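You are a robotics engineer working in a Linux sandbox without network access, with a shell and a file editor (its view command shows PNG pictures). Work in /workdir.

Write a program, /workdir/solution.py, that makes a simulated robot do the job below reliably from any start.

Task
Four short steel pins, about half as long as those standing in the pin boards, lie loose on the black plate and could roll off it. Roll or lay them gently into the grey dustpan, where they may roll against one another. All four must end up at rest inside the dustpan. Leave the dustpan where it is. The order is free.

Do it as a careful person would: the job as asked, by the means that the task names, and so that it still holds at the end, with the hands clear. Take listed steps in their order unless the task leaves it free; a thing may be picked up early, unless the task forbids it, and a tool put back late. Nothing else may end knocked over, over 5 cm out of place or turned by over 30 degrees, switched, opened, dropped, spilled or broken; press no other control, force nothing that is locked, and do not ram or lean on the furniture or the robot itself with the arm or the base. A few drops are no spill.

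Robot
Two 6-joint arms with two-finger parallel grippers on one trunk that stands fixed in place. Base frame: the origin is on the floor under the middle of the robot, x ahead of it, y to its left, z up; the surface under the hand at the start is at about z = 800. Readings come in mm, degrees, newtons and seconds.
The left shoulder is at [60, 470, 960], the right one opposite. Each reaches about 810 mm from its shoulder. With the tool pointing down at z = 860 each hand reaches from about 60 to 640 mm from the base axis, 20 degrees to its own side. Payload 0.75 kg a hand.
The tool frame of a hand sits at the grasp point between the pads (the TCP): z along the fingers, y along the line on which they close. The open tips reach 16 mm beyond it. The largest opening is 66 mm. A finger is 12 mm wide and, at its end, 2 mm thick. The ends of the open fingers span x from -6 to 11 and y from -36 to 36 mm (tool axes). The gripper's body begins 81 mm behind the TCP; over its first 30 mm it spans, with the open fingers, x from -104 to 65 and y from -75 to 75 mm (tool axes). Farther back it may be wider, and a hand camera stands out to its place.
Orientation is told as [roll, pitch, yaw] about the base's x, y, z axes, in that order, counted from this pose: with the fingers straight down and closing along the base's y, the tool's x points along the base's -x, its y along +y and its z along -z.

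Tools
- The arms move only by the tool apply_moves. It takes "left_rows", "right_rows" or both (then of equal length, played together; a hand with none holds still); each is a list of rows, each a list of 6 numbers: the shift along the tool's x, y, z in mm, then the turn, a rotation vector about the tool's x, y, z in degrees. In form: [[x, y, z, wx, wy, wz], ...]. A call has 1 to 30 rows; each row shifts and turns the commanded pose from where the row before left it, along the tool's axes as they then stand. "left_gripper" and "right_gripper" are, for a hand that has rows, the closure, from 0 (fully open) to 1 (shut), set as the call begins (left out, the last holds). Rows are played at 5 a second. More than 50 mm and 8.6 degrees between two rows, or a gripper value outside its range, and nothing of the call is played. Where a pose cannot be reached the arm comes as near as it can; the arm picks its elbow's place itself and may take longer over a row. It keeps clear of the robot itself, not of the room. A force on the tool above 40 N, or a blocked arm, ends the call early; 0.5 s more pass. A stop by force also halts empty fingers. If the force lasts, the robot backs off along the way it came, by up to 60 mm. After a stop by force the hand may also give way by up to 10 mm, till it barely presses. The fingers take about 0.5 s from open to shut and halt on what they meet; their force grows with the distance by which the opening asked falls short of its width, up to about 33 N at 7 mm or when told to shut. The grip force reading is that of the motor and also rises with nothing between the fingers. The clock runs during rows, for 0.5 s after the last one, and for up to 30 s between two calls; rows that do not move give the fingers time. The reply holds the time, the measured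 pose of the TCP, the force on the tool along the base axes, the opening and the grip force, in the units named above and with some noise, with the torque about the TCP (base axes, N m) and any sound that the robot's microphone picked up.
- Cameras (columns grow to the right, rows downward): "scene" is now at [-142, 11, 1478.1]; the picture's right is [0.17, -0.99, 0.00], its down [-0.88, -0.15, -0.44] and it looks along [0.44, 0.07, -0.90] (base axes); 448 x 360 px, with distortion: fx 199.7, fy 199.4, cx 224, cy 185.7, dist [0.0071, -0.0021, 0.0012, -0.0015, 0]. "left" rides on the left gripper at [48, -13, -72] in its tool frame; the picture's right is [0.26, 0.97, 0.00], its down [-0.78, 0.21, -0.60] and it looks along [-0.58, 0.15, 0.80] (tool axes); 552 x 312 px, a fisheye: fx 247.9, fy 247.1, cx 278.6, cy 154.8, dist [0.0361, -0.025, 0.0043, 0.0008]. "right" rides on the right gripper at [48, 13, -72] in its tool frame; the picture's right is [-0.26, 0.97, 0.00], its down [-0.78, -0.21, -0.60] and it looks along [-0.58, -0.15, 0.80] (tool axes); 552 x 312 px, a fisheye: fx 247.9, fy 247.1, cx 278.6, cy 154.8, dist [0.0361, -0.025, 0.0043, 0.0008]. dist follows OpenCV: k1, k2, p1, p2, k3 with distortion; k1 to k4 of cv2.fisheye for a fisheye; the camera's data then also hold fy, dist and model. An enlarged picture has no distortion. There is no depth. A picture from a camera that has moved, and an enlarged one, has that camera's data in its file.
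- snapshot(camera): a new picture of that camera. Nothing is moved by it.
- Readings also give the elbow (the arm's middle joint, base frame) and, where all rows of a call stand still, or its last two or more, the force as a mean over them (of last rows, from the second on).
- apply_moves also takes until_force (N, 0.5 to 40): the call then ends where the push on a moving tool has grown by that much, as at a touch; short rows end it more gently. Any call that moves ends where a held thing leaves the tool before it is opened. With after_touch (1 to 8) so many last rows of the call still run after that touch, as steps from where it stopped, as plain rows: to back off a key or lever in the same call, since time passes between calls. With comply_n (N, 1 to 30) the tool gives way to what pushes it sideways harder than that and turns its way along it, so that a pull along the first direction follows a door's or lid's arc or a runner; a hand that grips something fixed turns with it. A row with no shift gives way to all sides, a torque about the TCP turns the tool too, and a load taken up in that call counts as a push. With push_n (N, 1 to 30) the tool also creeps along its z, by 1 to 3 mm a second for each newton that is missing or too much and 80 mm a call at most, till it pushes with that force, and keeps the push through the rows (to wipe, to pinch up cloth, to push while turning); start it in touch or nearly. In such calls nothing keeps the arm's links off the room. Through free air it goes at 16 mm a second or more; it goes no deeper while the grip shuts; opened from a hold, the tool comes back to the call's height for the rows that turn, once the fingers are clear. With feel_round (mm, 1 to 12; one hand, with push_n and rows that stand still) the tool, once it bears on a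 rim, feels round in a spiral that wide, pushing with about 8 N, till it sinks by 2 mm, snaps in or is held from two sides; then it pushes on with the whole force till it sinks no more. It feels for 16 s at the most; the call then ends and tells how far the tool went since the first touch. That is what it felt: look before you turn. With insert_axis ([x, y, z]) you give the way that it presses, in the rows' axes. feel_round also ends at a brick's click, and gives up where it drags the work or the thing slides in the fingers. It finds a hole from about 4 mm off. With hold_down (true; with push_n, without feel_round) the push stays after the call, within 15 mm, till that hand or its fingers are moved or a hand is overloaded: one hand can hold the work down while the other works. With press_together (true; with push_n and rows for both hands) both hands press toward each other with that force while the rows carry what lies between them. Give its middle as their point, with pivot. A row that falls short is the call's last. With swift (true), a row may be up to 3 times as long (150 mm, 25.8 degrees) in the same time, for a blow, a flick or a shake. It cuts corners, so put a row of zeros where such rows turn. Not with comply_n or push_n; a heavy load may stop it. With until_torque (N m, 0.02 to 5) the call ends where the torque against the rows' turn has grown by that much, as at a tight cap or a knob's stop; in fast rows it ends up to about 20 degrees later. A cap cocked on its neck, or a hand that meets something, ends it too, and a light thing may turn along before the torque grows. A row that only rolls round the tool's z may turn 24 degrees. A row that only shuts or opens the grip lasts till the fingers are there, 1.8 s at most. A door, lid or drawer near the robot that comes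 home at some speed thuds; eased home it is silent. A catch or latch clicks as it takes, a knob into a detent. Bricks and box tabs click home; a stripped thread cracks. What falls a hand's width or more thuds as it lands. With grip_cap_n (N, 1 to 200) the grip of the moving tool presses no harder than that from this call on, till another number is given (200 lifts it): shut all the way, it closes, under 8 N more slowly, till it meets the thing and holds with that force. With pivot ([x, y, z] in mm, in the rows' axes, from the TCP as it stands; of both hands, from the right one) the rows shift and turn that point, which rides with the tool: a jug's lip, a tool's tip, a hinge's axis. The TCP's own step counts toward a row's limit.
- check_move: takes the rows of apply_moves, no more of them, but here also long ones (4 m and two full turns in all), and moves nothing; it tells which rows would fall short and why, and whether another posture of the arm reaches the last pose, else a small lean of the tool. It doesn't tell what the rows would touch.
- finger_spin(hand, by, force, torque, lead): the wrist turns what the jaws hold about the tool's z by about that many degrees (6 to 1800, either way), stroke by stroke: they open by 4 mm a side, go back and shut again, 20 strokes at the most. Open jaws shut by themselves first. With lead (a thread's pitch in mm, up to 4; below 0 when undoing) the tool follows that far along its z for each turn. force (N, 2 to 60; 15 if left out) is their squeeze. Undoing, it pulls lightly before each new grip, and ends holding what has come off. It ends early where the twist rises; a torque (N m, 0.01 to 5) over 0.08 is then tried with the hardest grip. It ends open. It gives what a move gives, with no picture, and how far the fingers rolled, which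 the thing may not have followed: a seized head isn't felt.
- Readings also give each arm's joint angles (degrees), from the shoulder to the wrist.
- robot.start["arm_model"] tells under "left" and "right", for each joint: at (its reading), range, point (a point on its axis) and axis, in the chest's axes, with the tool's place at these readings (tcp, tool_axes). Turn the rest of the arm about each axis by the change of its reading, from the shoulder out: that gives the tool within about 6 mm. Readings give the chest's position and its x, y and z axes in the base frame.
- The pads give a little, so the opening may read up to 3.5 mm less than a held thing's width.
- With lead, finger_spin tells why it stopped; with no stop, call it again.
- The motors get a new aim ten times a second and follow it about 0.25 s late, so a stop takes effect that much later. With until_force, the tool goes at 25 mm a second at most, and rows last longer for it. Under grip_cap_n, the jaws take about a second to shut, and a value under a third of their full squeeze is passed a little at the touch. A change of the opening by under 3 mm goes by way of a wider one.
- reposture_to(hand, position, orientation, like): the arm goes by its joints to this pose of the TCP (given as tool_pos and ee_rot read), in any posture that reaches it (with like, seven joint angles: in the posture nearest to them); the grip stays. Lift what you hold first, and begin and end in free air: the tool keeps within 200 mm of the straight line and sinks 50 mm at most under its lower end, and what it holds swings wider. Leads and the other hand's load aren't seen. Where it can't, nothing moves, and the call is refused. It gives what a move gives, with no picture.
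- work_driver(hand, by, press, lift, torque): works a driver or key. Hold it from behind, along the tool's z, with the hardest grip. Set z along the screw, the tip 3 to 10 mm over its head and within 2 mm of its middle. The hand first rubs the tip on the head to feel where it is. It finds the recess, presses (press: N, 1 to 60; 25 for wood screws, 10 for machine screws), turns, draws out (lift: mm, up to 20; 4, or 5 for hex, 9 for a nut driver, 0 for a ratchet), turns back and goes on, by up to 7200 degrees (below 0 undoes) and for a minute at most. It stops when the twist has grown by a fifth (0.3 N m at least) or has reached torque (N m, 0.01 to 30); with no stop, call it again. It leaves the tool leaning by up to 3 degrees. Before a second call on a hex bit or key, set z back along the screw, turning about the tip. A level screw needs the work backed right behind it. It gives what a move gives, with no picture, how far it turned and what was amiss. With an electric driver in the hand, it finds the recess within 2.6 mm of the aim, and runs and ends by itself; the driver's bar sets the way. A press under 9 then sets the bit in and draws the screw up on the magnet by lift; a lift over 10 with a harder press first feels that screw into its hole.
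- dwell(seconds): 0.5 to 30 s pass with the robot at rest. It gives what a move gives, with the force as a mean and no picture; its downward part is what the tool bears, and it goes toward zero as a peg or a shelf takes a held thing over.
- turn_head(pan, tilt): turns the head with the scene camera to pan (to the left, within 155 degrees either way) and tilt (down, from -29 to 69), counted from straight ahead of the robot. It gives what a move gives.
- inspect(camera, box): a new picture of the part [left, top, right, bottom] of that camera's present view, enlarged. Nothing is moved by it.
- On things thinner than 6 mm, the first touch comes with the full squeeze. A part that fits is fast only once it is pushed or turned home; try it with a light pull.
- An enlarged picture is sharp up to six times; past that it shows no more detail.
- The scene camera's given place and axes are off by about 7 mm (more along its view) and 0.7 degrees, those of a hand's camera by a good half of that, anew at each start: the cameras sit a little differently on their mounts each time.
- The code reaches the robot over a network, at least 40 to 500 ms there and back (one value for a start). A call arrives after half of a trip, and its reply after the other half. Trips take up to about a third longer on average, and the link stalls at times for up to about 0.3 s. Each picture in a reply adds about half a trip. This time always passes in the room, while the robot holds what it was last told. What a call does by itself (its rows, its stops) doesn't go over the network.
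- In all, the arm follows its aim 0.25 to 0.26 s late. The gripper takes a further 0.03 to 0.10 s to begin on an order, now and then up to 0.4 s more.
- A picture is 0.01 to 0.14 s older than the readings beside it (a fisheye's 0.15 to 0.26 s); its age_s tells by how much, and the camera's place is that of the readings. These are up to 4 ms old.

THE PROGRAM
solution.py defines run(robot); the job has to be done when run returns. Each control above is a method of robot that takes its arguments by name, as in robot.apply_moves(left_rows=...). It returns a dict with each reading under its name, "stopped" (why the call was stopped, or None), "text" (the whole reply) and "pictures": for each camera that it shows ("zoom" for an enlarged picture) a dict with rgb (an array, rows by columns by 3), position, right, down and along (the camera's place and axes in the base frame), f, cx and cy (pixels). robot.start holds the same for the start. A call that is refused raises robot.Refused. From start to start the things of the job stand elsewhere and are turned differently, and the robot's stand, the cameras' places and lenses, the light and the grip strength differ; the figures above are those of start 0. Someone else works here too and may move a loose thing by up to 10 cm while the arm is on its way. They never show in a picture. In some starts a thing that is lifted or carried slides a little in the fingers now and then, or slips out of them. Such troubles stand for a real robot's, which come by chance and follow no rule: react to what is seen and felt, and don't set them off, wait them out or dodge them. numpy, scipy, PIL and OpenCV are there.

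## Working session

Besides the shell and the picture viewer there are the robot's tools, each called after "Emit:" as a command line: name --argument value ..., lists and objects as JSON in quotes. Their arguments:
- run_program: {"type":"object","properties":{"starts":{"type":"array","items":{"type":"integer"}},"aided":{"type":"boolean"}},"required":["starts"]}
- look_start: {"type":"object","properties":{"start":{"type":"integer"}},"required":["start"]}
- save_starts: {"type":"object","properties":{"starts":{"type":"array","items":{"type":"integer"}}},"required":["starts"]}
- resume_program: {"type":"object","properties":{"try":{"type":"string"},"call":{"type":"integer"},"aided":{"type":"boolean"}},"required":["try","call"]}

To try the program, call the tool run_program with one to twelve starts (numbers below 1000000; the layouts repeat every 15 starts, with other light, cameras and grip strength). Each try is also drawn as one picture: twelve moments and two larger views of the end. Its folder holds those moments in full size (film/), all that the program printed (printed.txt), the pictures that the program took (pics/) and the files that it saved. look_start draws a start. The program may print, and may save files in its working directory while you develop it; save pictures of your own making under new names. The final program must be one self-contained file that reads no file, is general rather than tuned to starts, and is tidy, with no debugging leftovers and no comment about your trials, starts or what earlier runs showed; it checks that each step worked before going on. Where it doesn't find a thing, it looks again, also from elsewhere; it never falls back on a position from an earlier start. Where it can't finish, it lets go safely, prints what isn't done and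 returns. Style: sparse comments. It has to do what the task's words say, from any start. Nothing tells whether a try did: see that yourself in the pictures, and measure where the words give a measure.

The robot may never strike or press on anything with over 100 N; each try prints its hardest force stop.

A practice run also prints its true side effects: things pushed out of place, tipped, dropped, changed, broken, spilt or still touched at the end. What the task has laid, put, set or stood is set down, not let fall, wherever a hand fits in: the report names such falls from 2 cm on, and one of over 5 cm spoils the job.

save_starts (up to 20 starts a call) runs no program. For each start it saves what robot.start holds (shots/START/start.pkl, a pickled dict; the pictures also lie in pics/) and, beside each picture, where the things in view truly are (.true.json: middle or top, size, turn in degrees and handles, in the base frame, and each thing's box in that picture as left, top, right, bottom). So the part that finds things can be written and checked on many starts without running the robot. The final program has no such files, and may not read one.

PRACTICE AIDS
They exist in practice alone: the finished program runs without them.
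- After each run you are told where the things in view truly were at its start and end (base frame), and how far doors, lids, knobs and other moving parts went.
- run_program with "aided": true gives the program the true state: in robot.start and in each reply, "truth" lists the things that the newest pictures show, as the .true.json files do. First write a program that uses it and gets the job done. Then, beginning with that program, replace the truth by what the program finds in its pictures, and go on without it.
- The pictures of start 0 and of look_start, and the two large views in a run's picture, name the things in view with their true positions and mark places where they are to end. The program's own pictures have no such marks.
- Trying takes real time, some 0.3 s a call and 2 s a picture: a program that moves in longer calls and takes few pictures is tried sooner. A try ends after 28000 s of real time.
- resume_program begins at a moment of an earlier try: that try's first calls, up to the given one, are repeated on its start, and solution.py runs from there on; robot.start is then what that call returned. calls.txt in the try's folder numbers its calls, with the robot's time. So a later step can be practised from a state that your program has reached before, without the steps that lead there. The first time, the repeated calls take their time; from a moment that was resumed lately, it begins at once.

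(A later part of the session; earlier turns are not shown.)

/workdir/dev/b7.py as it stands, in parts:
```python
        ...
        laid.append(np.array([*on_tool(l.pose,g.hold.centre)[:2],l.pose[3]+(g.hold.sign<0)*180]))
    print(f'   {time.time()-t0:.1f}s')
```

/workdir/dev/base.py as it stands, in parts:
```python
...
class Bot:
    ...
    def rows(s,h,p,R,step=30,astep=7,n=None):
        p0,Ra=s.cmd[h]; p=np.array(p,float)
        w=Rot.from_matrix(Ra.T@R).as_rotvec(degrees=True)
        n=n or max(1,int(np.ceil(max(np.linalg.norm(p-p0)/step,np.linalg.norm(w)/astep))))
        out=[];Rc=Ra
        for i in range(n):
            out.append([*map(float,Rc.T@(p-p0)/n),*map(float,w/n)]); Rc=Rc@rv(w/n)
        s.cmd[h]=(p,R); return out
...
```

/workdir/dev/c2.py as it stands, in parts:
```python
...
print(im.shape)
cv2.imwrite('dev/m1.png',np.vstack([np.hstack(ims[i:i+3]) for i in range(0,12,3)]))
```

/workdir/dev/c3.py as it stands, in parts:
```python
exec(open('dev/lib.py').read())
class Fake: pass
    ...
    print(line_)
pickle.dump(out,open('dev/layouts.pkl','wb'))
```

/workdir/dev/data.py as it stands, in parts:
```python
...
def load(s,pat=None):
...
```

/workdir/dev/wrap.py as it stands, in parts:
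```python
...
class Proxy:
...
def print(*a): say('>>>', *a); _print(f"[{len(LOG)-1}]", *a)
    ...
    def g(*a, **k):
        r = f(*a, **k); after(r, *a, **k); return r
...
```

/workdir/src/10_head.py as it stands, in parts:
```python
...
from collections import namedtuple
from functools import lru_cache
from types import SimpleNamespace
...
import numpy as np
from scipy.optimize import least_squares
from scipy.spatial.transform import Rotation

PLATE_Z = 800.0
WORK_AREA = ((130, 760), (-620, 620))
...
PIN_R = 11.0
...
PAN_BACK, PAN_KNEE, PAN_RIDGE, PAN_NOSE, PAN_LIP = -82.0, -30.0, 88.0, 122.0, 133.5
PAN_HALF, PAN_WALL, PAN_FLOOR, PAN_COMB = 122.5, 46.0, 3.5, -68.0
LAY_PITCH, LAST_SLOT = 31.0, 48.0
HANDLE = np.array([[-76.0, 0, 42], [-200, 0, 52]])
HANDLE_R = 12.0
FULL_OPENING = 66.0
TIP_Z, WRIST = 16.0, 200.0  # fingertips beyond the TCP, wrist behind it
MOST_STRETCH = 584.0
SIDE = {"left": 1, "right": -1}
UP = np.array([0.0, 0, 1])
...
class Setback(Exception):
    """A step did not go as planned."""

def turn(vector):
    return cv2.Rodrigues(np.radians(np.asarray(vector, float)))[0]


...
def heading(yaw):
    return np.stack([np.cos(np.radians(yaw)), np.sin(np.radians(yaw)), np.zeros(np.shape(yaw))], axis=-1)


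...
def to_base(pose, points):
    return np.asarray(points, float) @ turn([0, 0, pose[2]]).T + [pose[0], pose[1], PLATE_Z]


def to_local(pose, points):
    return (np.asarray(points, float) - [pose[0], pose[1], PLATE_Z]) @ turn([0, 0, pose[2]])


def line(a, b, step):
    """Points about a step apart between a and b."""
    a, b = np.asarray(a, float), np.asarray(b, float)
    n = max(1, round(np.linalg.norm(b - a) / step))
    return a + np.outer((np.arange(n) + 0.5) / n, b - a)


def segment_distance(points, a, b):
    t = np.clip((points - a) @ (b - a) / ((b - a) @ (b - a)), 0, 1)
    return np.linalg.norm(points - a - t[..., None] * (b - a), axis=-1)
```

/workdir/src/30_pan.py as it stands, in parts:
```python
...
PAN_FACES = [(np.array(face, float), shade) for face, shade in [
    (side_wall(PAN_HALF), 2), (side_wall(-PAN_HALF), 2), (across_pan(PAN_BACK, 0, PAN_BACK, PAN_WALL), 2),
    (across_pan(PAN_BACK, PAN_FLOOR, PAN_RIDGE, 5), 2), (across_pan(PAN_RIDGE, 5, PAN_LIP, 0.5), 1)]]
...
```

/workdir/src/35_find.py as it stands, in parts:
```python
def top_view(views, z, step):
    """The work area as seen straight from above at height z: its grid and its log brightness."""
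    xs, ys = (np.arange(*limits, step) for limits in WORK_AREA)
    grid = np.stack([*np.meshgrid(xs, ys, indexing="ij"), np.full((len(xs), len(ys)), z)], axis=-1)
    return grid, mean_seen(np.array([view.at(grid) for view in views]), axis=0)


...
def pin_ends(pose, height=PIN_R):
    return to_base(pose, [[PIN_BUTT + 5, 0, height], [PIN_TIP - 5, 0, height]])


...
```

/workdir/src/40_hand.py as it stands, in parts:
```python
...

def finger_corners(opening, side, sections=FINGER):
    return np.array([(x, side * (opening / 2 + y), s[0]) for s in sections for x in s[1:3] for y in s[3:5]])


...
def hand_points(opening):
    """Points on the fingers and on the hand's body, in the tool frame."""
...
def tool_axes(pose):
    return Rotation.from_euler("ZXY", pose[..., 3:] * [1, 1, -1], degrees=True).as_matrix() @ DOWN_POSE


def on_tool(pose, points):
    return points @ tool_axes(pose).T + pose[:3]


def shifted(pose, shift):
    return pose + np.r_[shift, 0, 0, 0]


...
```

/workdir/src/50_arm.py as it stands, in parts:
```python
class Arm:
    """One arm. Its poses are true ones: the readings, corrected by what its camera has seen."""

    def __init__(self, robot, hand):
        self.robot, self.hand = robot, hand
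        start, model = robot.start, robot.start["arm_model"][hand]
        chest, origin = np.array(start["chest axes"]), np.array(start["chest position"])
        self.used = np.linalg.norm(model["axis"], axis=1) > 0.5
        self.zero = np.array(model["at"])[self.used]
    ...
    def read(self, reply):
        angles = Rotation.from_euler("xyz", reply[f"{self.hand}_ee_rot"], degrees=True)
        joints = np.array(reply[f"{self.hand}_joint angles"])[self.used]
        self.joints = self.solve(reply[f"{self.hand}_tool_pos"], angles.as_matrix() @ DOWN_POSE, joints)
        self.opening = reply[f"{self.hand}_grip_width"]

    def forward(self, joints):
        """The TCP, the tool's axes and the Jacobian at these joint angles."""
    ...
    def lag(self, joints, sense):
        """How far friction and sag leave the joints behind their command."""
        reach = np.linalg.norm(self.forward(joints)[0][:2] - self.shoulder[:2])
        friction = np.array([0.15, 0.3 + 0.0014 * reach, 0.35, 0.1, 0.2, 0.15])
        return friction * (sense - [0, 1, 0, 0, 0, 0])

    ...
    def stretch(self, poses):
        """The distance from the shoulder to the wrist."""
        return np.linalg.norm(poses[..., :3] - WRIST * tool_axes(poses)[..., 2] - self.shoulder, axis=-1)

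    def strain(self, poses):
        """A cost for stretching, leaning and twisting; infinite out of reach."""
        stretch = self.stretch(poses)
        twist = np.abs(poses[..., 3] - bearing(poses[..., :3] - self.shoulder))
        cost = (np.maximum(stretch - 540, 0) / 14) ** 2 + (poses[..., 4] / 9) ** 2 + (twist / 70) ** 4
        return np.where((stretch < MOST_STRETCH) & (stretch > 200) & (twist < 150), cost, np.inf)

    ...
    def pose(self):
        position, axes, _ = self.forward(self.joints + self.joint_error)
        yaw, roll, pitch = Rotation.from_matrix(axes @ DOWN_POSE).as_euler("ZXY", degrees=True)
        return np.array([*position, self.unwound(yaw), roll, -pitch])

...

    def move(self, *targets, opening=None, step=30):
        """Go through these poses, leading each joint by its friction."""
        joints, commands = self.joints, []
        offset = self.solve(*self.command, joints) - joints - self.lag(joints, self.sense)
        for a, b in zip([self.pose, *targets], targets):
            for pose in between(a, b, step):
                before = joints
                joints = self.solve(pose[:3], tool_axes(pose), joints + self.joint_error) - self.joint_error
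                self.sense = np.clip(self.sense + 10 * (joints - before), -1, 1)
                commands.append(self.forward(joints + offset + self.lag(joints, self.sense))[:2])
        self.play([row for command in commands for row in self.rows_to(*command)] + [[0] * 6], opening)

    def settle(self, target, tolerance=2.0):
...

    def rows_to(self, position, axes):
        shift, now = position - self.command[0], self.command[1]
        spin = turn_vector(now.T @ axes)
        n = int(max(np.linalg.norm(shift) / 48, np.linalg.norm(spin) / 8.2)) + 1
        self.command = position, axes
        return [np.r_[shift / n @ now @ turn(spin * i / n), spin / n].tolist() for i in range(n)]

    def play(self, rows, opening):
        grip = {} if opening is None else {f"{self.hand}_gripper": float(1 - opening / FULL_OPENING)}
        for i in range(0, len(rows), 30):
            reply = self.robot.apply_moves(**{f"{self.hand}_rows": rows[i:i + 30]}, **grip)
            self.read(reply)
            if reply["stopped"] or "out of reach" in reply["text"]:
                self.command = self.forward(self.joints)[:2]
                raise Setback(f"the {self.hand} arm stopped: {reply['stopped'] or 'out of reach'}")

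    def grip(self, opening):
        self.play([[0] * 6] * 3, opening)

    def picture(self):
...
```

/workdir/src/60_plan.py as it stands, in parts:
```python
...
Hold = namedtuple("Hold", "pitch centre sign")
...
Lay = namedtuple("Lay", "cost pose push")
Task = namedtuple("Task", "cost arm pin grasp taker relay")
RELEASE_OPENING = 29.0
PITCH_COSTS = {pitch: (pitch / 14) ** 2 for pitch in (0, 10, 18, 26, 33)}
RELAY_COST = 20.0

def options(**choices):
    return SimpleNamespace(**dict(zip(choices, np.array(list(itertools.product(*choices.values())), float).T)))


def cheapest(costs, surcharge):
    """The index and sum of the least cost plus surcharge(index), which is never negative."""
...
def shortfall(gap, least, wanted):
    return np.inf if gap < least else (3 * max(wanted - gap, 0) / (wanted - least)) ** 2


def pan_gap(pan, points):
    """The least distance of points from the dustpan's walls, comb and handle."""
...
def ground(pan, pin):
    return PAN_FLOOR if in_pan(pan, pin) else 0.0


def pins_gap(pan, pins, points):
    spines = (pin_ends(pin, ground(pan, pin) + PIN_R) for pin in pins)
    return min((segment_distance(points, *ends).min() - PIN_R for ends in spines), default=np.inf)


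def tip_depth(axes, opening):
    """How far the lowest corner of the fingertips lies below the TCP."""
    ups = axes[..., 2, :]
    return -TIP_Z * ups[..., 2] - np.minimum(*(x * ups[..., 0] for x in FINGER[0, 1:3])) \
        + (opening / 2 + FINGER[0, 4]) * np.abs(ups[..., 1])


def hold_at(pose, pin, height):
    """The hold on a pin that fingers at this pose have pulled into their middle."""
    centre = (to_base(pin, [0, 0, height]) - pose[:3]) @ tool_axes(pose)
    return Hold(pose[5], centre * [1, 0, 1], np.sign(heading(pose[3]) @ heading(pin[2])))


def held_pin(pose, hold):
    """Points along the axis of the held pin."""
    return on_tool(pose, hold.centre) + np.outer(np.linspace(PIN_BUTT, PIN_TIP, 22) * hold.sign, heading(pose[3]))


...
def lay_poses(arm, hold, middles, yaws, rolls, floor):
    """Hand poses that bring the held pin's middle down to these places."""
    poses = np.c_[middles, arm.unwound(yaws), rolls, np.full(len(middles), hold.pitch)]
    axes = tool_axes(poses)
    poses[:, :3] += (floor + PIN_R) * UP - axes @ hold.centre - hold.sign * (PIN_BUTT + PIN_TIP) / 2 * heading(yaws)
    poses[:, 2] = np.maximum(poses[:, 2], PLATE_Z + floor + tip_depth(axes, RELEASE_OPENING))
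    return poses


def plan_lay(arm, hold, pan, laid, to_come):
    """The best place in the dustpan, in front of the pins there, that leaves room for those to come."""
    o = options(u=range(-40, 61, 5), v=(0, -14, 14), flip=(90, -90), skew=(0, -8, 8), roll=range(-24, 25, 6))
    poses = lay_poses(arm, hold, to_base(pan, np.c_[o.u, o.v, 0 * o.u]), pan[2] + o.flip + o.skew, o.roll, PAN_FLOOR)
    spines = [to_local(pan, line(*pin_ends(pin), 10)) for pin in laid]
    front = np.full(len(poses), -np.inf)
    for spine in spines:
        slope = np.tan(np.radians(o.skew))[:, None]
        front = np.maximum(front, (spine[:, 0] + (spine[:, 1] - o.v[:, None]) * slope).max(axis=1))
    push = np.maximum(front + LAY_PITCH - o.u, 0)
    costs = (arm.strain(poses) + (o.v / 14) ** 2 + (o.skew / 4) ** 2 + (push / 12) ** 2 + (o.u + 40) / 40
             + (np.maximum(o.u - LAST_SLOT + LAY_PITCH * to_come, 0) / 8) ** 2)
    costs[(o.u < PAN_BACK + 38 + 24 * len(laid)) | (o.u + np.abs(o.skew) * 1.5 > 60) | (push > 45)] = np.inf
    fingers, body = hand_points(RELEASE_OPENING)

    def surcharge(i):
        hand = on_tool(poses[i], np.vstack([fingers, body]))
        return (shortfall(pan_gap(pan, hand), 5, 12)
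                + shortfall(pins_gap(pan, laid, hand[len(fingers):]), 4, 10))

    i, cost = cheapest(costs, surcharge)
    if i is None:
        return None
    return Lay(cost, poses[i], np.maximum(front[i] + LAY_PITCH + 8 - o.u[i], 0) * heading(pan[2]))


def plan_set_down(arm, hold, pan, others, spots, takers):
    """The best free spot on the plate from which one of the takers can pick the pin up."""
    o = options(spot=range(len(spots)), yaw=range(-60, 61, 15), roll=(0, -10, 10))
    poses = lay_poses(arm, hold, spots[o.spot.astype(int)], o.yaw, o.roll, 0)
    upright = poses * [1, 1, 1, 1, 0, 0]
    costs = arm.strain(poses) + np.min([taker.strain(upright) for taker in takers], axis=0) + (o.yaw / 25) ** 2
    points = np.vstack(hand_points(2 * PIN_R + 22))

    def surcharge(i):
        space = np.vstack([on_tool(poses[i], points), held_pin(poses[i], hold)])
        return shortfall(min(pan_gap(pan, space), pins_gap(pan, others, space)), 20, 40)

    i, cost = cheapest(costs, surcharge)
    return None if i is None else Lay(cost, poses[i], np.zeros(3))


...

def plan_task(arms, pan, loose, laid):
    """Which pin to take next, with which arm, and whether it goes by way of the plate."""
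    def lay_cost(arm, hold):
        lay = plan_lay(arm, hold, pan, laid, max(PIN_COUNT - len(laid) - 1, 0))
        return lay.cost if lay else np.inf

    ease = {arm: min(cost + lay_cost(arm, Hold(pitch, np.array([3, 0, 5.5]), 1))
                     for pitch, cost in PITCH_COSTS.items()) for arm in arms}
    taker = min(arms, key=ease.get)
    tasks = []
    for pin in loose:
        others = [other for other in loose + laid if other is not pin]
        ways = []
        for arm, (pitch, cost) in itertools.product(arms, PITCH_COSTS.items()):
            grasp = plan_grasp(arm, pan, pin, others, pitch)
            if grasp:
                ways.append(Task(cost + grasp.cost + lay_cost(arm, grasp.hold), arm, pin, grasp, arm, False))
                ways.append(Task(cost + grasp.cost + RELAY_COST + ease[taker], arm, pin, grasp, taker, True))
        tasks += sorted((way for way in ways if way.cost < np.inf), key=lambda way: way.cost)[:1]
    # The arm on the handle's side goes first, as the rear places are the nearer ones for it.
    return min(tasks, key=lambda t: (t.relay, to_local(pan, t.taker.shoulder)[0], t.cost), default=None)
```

```bash
cd /workdir && cp -r src dev/src_v1 && python3 - <<'E'
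import re
def sub(f,a,b,n=1):
    s=open(f).read(); assert a in s,(f,a); open(f,'w').write(s.replace(a,b,n))
sub('src/10_head.py','from scipy.optimize import least_squares\n','from scipy.optimize import least_squares\nfrom scipy.sparse import csr_matrix\nfrom scipy.sparse.csgraph import dijkstra\n')
sub('src/10_head.py','MOST_STRETCH = 584.0','EASY_STRETCH, MOST_STRETCH = 520.0, 568.0')
sub('src/50_arm.py','np.maximum(stretch - 540, 0) / 14) ** 2 + (poses[..., 4] / 9) ** 2','np.maximum(stretch - EASY_STRETCH, 0) / 11) ** 2 + (poses[..., 4] / 10) ** 2')
sub('src/50_arm.py','''        return friction * (sense - [0, 1, 0, 0, 0, 0])''','''        return friction * (sense - SLACK)''')
sub('src/50_arm.py','class Arm:','''SLACK = np.array([0.0, 1, 0, 0, 0, 0])  # each joint's sense of motion in which it keeps up with its command


class Arm:''')
sub('src/50_arm.py','''    def move(self, *targets, opening=None, step=30):''','''    def move(self, *targets, step=30, **settings):''')
sub('src/50_arm.py','+ [[0] * 6], opening)\n','+ [[0] * 6], **settings)\n')
sub('src/50_arm.py','''    def rows_to(''','''    def touch_down(self, target, early):
        """Go down gently, to the target or a touch. False if held up more than `early` above it."""
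        for _ in range(3):
            with suppress(Stopped):
                self.move(target, step=2, until_force=7)
            if self.pose[2] < target[2] + early:
                return True
        return False

    def rows_to(''')
sub('src/50_arm.py','''    def play(self, rows, opening):
        grip = {} if opening is None else {f"{self.hand}_gripper": float(1 - opening / FULL_OPENING)}
        for i in range(0, len(rows), 30):
            reply = self.robot.apply_moves(**{f"{self.hand}_rows": rows[i:i + 30]}, **grip)
            self.read(reply)
            if reply["stopped"] or "out of reach" in reply["text"]:
                self.command = self.forward(self.joints)[:2]
                raise Setback(f"the {self.hand} arm stopped: {reply['stopped'] or 'out of reach'}")

    def grip(self, opening):
        self.play([[0] * 6] * 3, opening)
''','''    def play(self, rows, opening=None, **settings):
        if opening is not None:
            settings[f"{self.hand}_gripper"] = float(1 - opening / FULL_OPENING)
        for i in range(0, len(rows), 30):
            reply = self.robot.apply_moves(**{f"{self.hand}_rows": rows[i:i + 30]}, **settings)
            self.read(reply)
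            if reply["stopped"] or "out of reach" in reply["text"]:
                self.command, self.sense = self.forward(self.joints)[:2], SLACK
                raise Stopped(reply["stopped"] or f"the {self.hand} arm is out of reach")

    def grip(self, opening):
        self.play([[0] * 6] * 3, opening)
''')
sub('src/10_head.py','''def turn(vector)''','''class Stopped(Setback):
    """The robot ended a move early."""


def turn(vector)''')
sub('src/10_head.py','from functools import','from contextlib import suppress\nfrom functools import')

s=open('src/60_plan.py').read()
a=s.index('def plan_set_down');b=s.index('def plan_task')
s=s[:a]+'''def plan_set_down(arm, hold, pan, others, area, takers):
    """The best free spot in this area of the plate from which one of the takers can pick the pin up."""
    o = options(x=np.arange(*area[0], 20), y=np.arange(*area[1], 20), yaw=range(-180, 180, 15), roll=(0, -12, 12))
    poses = lay_poses(arm, hold, np.c_[o.x, o.y, np.full(len(o.x), PLATE_Z)], o.yaw, o.roll, 0)
    taking = [taker.strain(np.c_[poses[:, :3], o.yaw + flip, np.outer(np.ones(len(poses)), [roll, pitch])])
              + PITCH_COSTS[pitch] for taker, flip, roll, pitch
              in itertools.product(takers, (0, 180), (0, -10, 10), (10, 26))]
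    # A pin that lies along x cannot roll toward the plate's near edge.
    costs = arm.strain(poses) + np.min(taking, axis=0) + 4 * heading(o.yaw)[:, 1] ** 2 + ((o.x - area[0][0]) / 80) ** 2
    costs[clear_height(terrain(pan, others), hold, poses) > PLATE_Z + 2 * PIN_R + CLEARANCE] = np.inf
    points = np.vstack(hand_points(2 * PIN_R + 22))

    def surcharge(i):
        space = np.vstack([on_tool(poses[i], points), held_pin(poses[i], hold)])
        return shortfall(min(pan_gap(pan, space), pins_gap(pan, others, space)), 22, 45)

    i, cost = cheapest(costs, surcharge)
    return None if i is None else Lay(cost, poses[i], np.zeros(3))


def terrain(pan, pins):
    """A map of how high things stand on the plate, each widened by a pin's radius and a margin."""
    grid = plate_grid(PLATE_Z + PIN_R, MAP_STEP)
    local = to_local(pan, grid)
    u, v = local[..., 0], np.abs(local[..., 1])
    walls = np.where((v > PAN_HALF - 4) | (u < PAN_COMB), np.interp(u, [PAN_KNEE, PAN_NOSE], [PAN_WALL, 5]), 5)
    heights = walls * ((u > PAN_BACK - 2) & (u < PAN_LIP) & (v < PAN_HALF + 2))
    heights[(u > HANDLE[1, 0] - HANDLE_R) & (u < HANDLE[0, 0]) & (v < HANDLE_R)] = HANDLE[1, 2] + HANDLE_R
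    for pin in pins:
        heights = np.maximum(heights, (segment_distance(grid, *pin_ends(pin)) < PIN_R) * (ground(pan, pin) + 2 * PIN_R))
    width = 2 * round((PIN_R + 10) / MAP_STEP) + 1
    return cv2.dilate(heights, cv2.getStructuringElement(cv2.MORPH_ELLIPSE, (width, width)))


def clear_height(heights, hold, poses):
    """For each pose, the TCP height at which the hand and its pin pass over the terrain."""
    level = np.array([0, 0, 0, 0, 0, hold.pitch])
    spine = held_pin(level, hold)[2:-1:2] @ tool_axes(level)
    points = np.vstack([spine, BODY_CORNERS]) @ tool_axes(poses).swapaxes(1, 2)
    points[:, :len(spine), 2] -= PIN_R
    cells = np.round((points[..., :2] + poses[:, None, :2] - np.min(WORK_AREA, axis=1)) / MAP_STEP).astype(int)
    below = heights[tuple(np.clip(cells, 0, np.array(heights.shape) - 1).transpose(2, 0, 1))]
    return PLATE_Z + CLEARANCE + (below - points[..., 2]).max(axis=1)


def cheapest_path(rates, lengths, first, last):
    """The flat indices of the cheapest way through a lattice, whose border is kept out of."""
    rates = np.pad(rates[1:-1, 1:-1, 1:-1], 1, constant_values=np.inf)
    index = np.arange(rates.size).reshape(rates.shape)
    moves = [move for move in itertools.product((-1, 0, 1), repeat=3) if move > (0, 0, 0)]
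    ends = np.ravel([np.roll(index, move, (0, 1, 2)) for move in moves])
    starts = np.tile(index.ravel(), len(moves))
    costs = (rates.flat[starts] + rates.flat[ends]) * np.repeat(np.linalg.norm(moves * lengths, axis=1), rates.size)
    _, onward = dijkstra(csr_matrix((costs, (starts, ends))), directed=False, indices=last, return_predecessors=True)
    path = [first]
    while onward[path[-1]] >= 0:
        path.append(onward[path[-1]])
    return path


def plan_route(arm, hold, start, goal, heights, nearest_x):
    """Poses that carry a pin low over the plate, round what is tall, to just above the goal."""
    ends, steps = np.array([start, goal])[:, [0, 1, 3]], np.array([15, 15, 10])
    x, y, yaw = np.meshgrid(*(np.arange(a, b, step) for a, b, step in
                              zip(ends.min(axis=0) - (150, 180, 50), ends.max(axis=0) + (120, 180, 50), steps)),
                            indexing="ij")
    poses = np.tile([0, 0, PLATE_Z + 50, 0, 0, hold.pitch], (x.size, 1))
    poses[:, [0, 1, 3]] = np.c_[x.ravel(), y.ravel(), yaw.ravel()]
    rolls = np.arange(-24, 25, 8)
    strains = np.array([arm.strain(poses + [0, 0, 0, 0, roll, 0]) for roll in rolls])
    poses[:, 4] = np.where(np.isfinite(strains).any(axis=0), rolls[strains.argmin(axis=0)], goal[4])
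    climb_needed = clear_height(heights, hold, poses)
    rates = (1 + ((climb_needed - climb_needed.min()) / 12) ** 2 + np.minimum(strains.min(axis=0) / 3, 500)
             + (np.maximum(nearest_x - poses[:, 0], 0) / 15) ** 2)
    first, last = (np.linalg.norm((poses[:, [0, 1, 3]] - end) / steps, axis=1).argmin() for end in ends)
    route = np.vstack([start, poses[cheapest_path(rates.reshape(x.shape), steps * [1, 1, 1.5], first, last)], goal])
    for _ in range(4):
        route[1:-1] = (route[:-2] + 2 * route[1:-1] + route[2:]) / 4
    along = np.r_[0, np.cumsum(np.linalg.norm(np.diff(route[:, [0, 1, 3]], axis=0) * [1, 1, 1.5], axis=1))]
    ramps = 0.7 * np.maximum(np.abs(along - along[:, None]) - 10, 0)
    route[:, 2] = (clear_height(heights, hold, route) - ramps).max(axis=1)
    return route


'''+s[b:]
s=s.replace('RELAY_COST = 20.0','RELAY_COST = 14.0\nCLEARANCE = 20.0\nMAP_STEP = 3')
s=s.replace('poses[:, 2] = np.maximum(poses[:, 2], PLATE_Z + floor + tip_depth(axes, RELEASE_OPENING))','poses[:, 2] = np.maximum(poses[:, 2], PLATE_Z + floor + tip_depth(axes, RELEASE_OPENING) + TIP_GAP)')
s=s.replace('RELEASE_OPENING = 29.0','RELEASE_OPENING, TIP_GAP = 29.0, 3.0')
s=s.replace('''(push / 12) ** 2 + (o.u + 40) / 40
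             + (np.maximum(o.u - LAST_SLOT + LAY_PITCH * to_come, 0) / 8) ** 2)''','''(push / 20) ** 2 + (o.u + 40) / 60
             + np.maximum(o.u - LAST_SLOT + LAY_PITCH * to_come, 0) / 15 + (np.maximum(o.u - LAST_SLOT, 0) / 6) ** 2)''')
s=s.replace('Hold(pitch, np.array([3, 0, 5.5]), 1)','Hold(pitch, np.array([3, 0, 8]), 1)')
s=s.replace('''key=lambda t: (t.relay, to_local(pan, t.taker.shoulder)[0], t.cost)''','''key=lambda t: (t.relay, to_local(pan, t.taker.shoulder)[0], t.cost + np.linalg.norm(t.pin[:2] - pan[:2]) / 10)''')
open('src/60_plan.py','w').write(s)
sub('src/35_find.py','''def top_view(views, z, step):
    """The work area as seen straight from above at height z: its grid and its log brightness."""
    xs, ys = (np.arange(*limits, step) for limits in WORK_AREA)
    grid = np.stack([*np.meshgrid(xs, ys, indexing="ij"), np.full((len(xs), len(ys)), z)], axis=-1)
''','''def plate_grid(z, step):
    xs, ys = (np.arange(*limits, step) for limits in WORK_AREA)
    return np.stack([*np.meshgrid(xs, ys, indexing="ij"), np.full((len(xs), len(ys)), z)], axis=-1)


def top_view(views, z, step):
    """The work area as seen straight from above at height z: its grid and its log brightness."""
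    grid = plate_grid(z, step)
''')
sub('src/40_hand.py','''

def finger_corners''','''BODY_CORNERS = np.array([*itertools.product((-20, 20), (-75, -40, 40, 75), (-76,)),
                         *itertools.product((66,), (-24, 0, 24), (-70, -92)),
                         *itertools.product((-104,), (-21, 21), (-95,))], float)


def finger_corners''')
E
cat > dev/c4.py <<'E'
exec(open('dev/lib.py').read())
class Fake: pass
LAY=pickle.load(open('dev/layouts.pkl','rb'));ims=[]
def P(p): return (int((620-p[1])*0.5),int((780-p[0])*0.5))
for s in [int(a) for a in sys.argv[1:]] or range(15):
    st,pan,T=LAY[s];rb=Fake();rb.start=st;arms=[Arm(rb,h) for h in SIDE];loose=list(T);laid=[];t0=time.time();x0=T[0][0]
    area=((x0-10,x0+131),(min(p[1] for p in T),max(p[1] for p in T)))
    print(s,pan);im=np.zeros((300,620,3),np.uint8)
    for f,_ in PAN_FACES[3:]: cv2.polylines(im,[np.array([P(p) for p in to_base(pan,f)])],True,(200,200,200))
    cv2.line(im,*[P(p) for p in to_base(pan,HANDLE)],(200,200,200),6);cv2.line(im,P([x0-85,620]),P([x0-85,-620]),(90,90,90))
    for k in range(8):
        if not loose: break
        t=plan_task(arms,pan,loose,laid)
        if not t: print('   none');break
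        loose=[p for p in loose if p is not t.pin];a=t.arm;g=t.grasp;pose=shifted(g.pose,3*UP);hold=hold_at(pose,t.pin,PIN_R)
        l=plan_set_down(a,hold,pan,loose+laid,area,[t.taker]) if t.relay else plan_lay(a,hold,pan,laid,3-len(laid))
        if not l: print('   no spot');break
        r=plan_route(a,hold,pose,shifted(l.pose,l.push),terrain(pan,loose+laid),x0-10)
        bot=np.array([held_pin(p,hold)[0,2]-PIN_R-PLATE_Z for p in r]);d=np.r_[0,np.linalg.norm(np.diff(r[:,:2],axis=0),axis=1)]
        mid=to_local(pan,held_pin(l.pose,hold).mean(axis=0))
        print('  ',a.hand[0],'R' if t.relay else ' ',f'c{t.cost:.0f} g{g.cost:.1f} w{g.opening} r{g.pose[4]} lay',l.pose[3:],l.pose[:2] if t.relay else mid[:2],f'push{np.linalg.norm(l.push):.0f} st{a.stretch(l.pose):.0f}/{a.stretch(r).max():.0f} len{d.sum():.0f} hmax{bot.max():.0f} >48:{d[bot>48].sum():.0f}')
        if k in (0,3) or t.relay:
            for p,b in zip(r[::2],bot[::2]): q=held_pin(p,hold);cv2.line(im,P(q[0]),P(q[-1]),(0,255,0) if b<30 else (0,255,255) if b<48 else (0,0,255))
        new=np.array([*on_tool(l.pose,hold.centre)[:2],l.pose[3]+(hold.sign<0)*180])
        if t.relay: loose.append(new);continue
        laid=[np.array([*to_base(pan,[min(to_local(pan,to_base(p,[0,0,0]))[0],mid[0]-31-22*(len(laid)-1-j)),0,0])[:2],p[2]]) for j,p in enumerate(laid)]+[new]
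    print(f'   {time.time()-t0:.1f}s');cv2.putText(im,str(s),(5,20),0,0.6,(255,255,255));ims.append(im[:,60:560])
while len(ims)%3: ims.append(0*ims[0])
cv2.imwrite('dev/m1.png',np.vstack([np.hstack(ims[i:i+3]) for i in range(0,len(ims),3)]))
E
timeout 570 python3 dev/c4.py
```

```text
0 [473. -88.  -5.]
   r   c3 g0.1 w44.0 r0.0 lay [85.  0. 10.] [-20.  -0.] push0 st524/527 len436 hmax55 >48:63
   r   c3 g0.0 w44.0 r0.0 lay [85. -6. 10.] [-5. -0.] push24 st519/538 len479 hmax37 >48:0
   l R c17 g0.1 w44.0 r0.0 lay [15.  0.  0.] [286.3  49. ] push0 st481/484 len204 hmax20 >48:0
   r   c5 g1.3 w44.0 r0.0 lay [85. -6. 18.] [15. -0.] push19 st513/536 len280 hmax66 >48:196
   l R c18 g0.0 w44.0 r0.0 lay [15.  0.  0.] [286.3  49. ] push0 st481/484 len284 hmax20 >48:0
   r   c5 g1.3 w44.0 r0.0 lay [85. -6. 18.] [30. -0.] push24 st524/548 len289 hmax84 >48:190
   4.3s
1 [420.  -5. 167.]
   r   c5 g0.1 w44.0 r0.0 lay [ 77. -12.  18.] [-30.   0.] push0 st525/527 len254 hmax66 >48:89
   r   c3 g0.1 w44.0 r0.0 lay [77. -6. 18.] [-10.  -0.] push19 st525/519 len318 hmax66 >48:107
   l   c4 g0.0 w44.0 r0.0 lay [-103.    6.   18.] [20.  0.] push9 st525/520 len315 hmax32 >48:0
   l   c3 g0.0 w44.0 r0.0 lay [-103.    6.   10.] [45.  0.] push14 st523/516 len374 hmax33 >48:0
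   2.2s
2 [ 551. -114.    1.]
   r   c7 g0.0 w44.0 r0.0 lay [ 91. -12.  18.] [-10.   0.] push0 st529/537 len401 hmax66 >48:102
   r   c7 g0.0 w44.0 r0.0 lay [ 91. -12.  18.] [-10.   0.] push39 st529/564 len480 hmax47 >48:0
   l R c21 g0.1 w44.0 r0.0 lay [0. 0. 0.] [336.2  20. ] push0 st531/534 len182 hmax20 >48:0
   r   c8 g0.8 w44.0 r0.0 lay [ 91. -12.  26.] [5. 0.] push24 st529/552 len752 hmax84 >48:187
   l R c24 g0.0 w44.0 r0.0 lay [0. 0. 0.] [336.2  20. ] push0 st531/534 len262 hmax20 >48:0
   r   c11 g0.8 w44.0 r0.0 lay [ 91. -18.  26.] [ 30. -14.] push14 st527/542 len742 hmax84 >48:170
   4.3s
3 [575. -26. -82.]
   r   c16 g0.0 w44.0 r0.0 lay [ 8. 12. 33.] [ 40. -14.] push0 st530/531 len272 hmax28 >48:0
   r   c15 g0.0 w44.0 r0.0 lay [ 8. 12. 33.] [ 50. -14.] push29 st524/513 len285 hmax25 >48:0
   l R c28 g0.0 w44.0 r0.0 lay [ 15. -12.   0.] [385.9  50.6] push0 st496/516 len201 hmax20 >48:0
   r   c17 g2.4 w44.0 r10.0 lay [ 8. 12. 33.] [ 50. -14.] push39 st522/513 len494 hmax32 >48:0
   l R c26 g0.0 w44.0 r0.0 lay [ 15. -12.   0.] [385.9  50.6] push0 st496/516 len281 hmax20 >48:0
   r   c15 g2.4 w44.0 r10.0 lay [ 8. 12. 33.] [ 50. -14.] push39 st522/513 len494 hmax32 >48:0
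   3.5s
4 [365. 140. 179.]
   r   c17 g0.2 w44.0 r0.0 lay [ 89. -12.  33.] [40. 14.] push0 st532/534 len339 hmax41 >48:0
   r   c16 g0.1 w44.0 r0.0 lay [ 89. -12.  33.] [50. 14.] push29 st528/520 len401 hmax42 >48:0
   l   c8 g1.3 w39.0 r0.0 lay [-91.   0.  10.] [50.  0.] push39 st391/373 len160 hmax65 >48:53
   l   c4 g0.0 w44.0 r0.0 lay [-91.   0.   0.] [50.  0.] push39 st418/399 len248 hmax43 >48:0
   2.1s
5 [ 469.    3. -144.]
   l   c6 g0.0 w44.0 r0.0 lay [-54.   6.  26.] [-20.  -0.] push0 st529/531 len353 hmax66 >48:140
   l   c6 g0.0 w44.0 r0.0 lay [-54.   0.  26.] [ 0. -0.] push19 st529/529 len431 hmax66 >48:107
   r   c8 g0.1 w44.0 r0.0 lay [126. -18.  10.] [35.  0.] push4 st523/524 len189 hmax39 >48:0
   r   c7 g0.0 w44.0 r0.0 lay [126. -12.  10.] [50.  0.] push24 st530/519 len237 hmax34 >48:0
   2.2s
6 [480.  86. 162.]
   l   c6 g0.0 w44.0 r0.0 lay [-108.   12.   10.] [-10.  -0.] push0 st527/529 len249 hmax49 >48:15
   l   c5 g0.0 w44.0 r0.0 lay [-108.    6.   10.] [15. -0.] push14 st523/513 len308 hmax37 >48:0
   r R c18 g0.1 w44.0 r0.0 lay [-30.  12.   0.] [385.9 -79.5] push0 st471/500 len123 hmax20 >48:0
   l   c11 g2.4 w44.0 r-10.0 lay [-108.    0.   33.] [30. -0.] push24 st503/526 len212 hmax46 >48:0
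   r   c16 g0.0 w44.0 r0.0 lay [ 72. -18.  33.] [50. 14.] push19 st543/540 len375 hmax47 >48:0
   3.0s
7 [556.  57.  87.]
   l   c12 g0.1 w44.0 r0.0 lay [ -3. -12.  26.] [15. 14.] push0 st528/530 len309 hmax29 >48:0
   l   c10 g0.0 w44.0 r0.0 lay [-3. -6. 26.] [40. 14.] push14 st525/519 len305 hmax27 >48:0
   r R c24 g0.1 w44.0 r0.0 lay [-15.   0.   0.] [336.3 -29. ] push0 st524/527 len223 hmax20 >48:0
   l   c10 g0.2 w44.0 r0.0 lay [-3. -6. 26.] [50.  0.] push29 st530/515 len493 hmax66 >48:75
   r R c23 g0.0 w44.0 r0.0 lay [-15.   0.   0.] [336.3 -29. ] push0 st524/527 len303 hmax20 >48:0
   l   c9 g0.2 w44.0 r0.0 lay [-3. -6. 26.] [50.  0.] push39 st530/515 len484 hmax66 >48:75
   3.7s
8 [536.  17. -27.]
   l   c27 g0.1 w44.0 r0.0 lay [-117.   24.   18.] [-0. 14.] push0 st560/564 len326 hmax66 >48:212
   l   c28 g0.0 w44.0 r0.0 lay [-117.   24.   18.] [-0. 14.] push39 st560/602 len406 hmax66 >48:195
   r   c23 g0.1 w44.0 r0.0 lay [ 63. -18.  33.] [5. 0.] push34 st556/567 len429 hmax42 >48:0
   r   c22 g0.0 w44.0 r0.0 lay [ 63. -12.  33.] [ 35. -14.] push9 st558/563 len442 hmax44 >48:0
   3.2s
9 [458.  66. 171.]
   r   c14 g0.1 w44.0 r0.0 lay [ 81. -12.  33.] [10. 14.] push0 st531/533 len371 hmax35 >48:0
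   r   c12 g0.0 w44.0 r0.0 lay [81. -6. 33.] [35. 14.] push14 st528/523 len423 hmax38 >48:0
   l   c5 g0.1 w44.0 r0.0 lay [-99.   6.   0.] [45. -0.] push29 st516/498 len181 hmax47 >48:0
   l   c4 g0.0 w44.0 r0.0 lay [-99.   6.   0.] [50. -0.] push34 st513/491 len261 hmax30 >48:0
   2.2s
10 [ 533.  -38. -105.]
   r   c12 g0.0 w44.0 r0.0 lay [-15.  18.  18.] [35. -0.] push0 st525/527 len214 hmax25 >48:0
   r   c11 g0.0 w44.0 r0.0 lay [-15.  12.  18.] [50.  0.] push24 st530/514 len252 hmax25 >48:0
   no spot
   1.9s
11 [555.   3. -95.]
   l   c22 g0.0 w44.0 r0.0 lay [ -5. -18.  33.] [-5. -0.] push0 st553/556 len297 hmax84 >48:185
   l   c22 g0.0 w44.0 r0.0 lay [ -5. -24.  26.] [  0. -14.] push34 st549/574 len398 hmax84 >48:189
   r   c13 g0.0 w44.0 r0.0 lay [-5. 18. 26.] [ 50. -14.] push0 st533/535 len249 hmax25 >48:0
   r   c14 g0.0 w44.0 r0.0 lay [-5. 18. 26.] [ 50. -14.] push39 st533/514 len285 hmax25 >48:0
   2.0s
12 [458. -45.  22.]
   r   c6 g0.0 w44.0 r0.0 lay [112. -12.  10.] [-10.   0.] push0 st521/546 len371 hmax66 >48:127
   r   c6 g0.0 w44.0 r0.0 lay [112. -12.  10.] [-5.  0.] push34 st526/559 len476 hmax49 >48:41
   l   c10 g0.1 w44.0 r0.0 lay [-68.  12.  33.] [10. -0.] push24 st532/541 len384 hmax35 >48:0
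   l   c10 g0.1 w44.0 r0.0 lay [-68.   6.  33.] [35. 14.] push14 st533/540 len406 hmax36 >48:0
   2.5s
13 [ 346. -108.  169.]
   r   c2 g0.1 w44.0 r0.0 lay [79. -6.  0.] [-25.   0.] push0 st464/467 len223 hmax66 >48:104
   r   c1 g0.0 w44.0 r0.0 lay [79.  0.  0.] [-10.   0.] push24 st467/460 len302 hmax66 >48:92
   l   c8 g0.2 w44.0 r0.0 lay [-101.   12.   26.] [ 20. -14.] push9 st525/521 len301 hmax41 >48:0
   l   c6 g0.1 w44.0 r0.0 lay [-101.    6.   26.] [50. -0.] push9 st529/526 len372 hmax42 >48:0
   2.1s
14 [507.  10.  -6.]
   l   c12 g0.1 w44.0 r0.0 lay [-96.  18.  26.] [-5. 14.] push0 st526/537 len423 hmax62 >48:88
   l   c12 g0.0 w44.0 r0.0 lay [-96.  18.  26.] [-5. 14.] push39 st526/562 len465 hmax51 >48:50
   r   c13 g0.1 w44.0 r0.0 lay [ 84. -18.  26.] [  5. -14.] push29 st539/560 len426 hmax49 >48:17
   r   c18 g0.0 w44.0 r0.0 lay [ 84. -18.  33.] [30.  0.] push14 st551/562 len461 hmax44 >48:0
   2.8s
```

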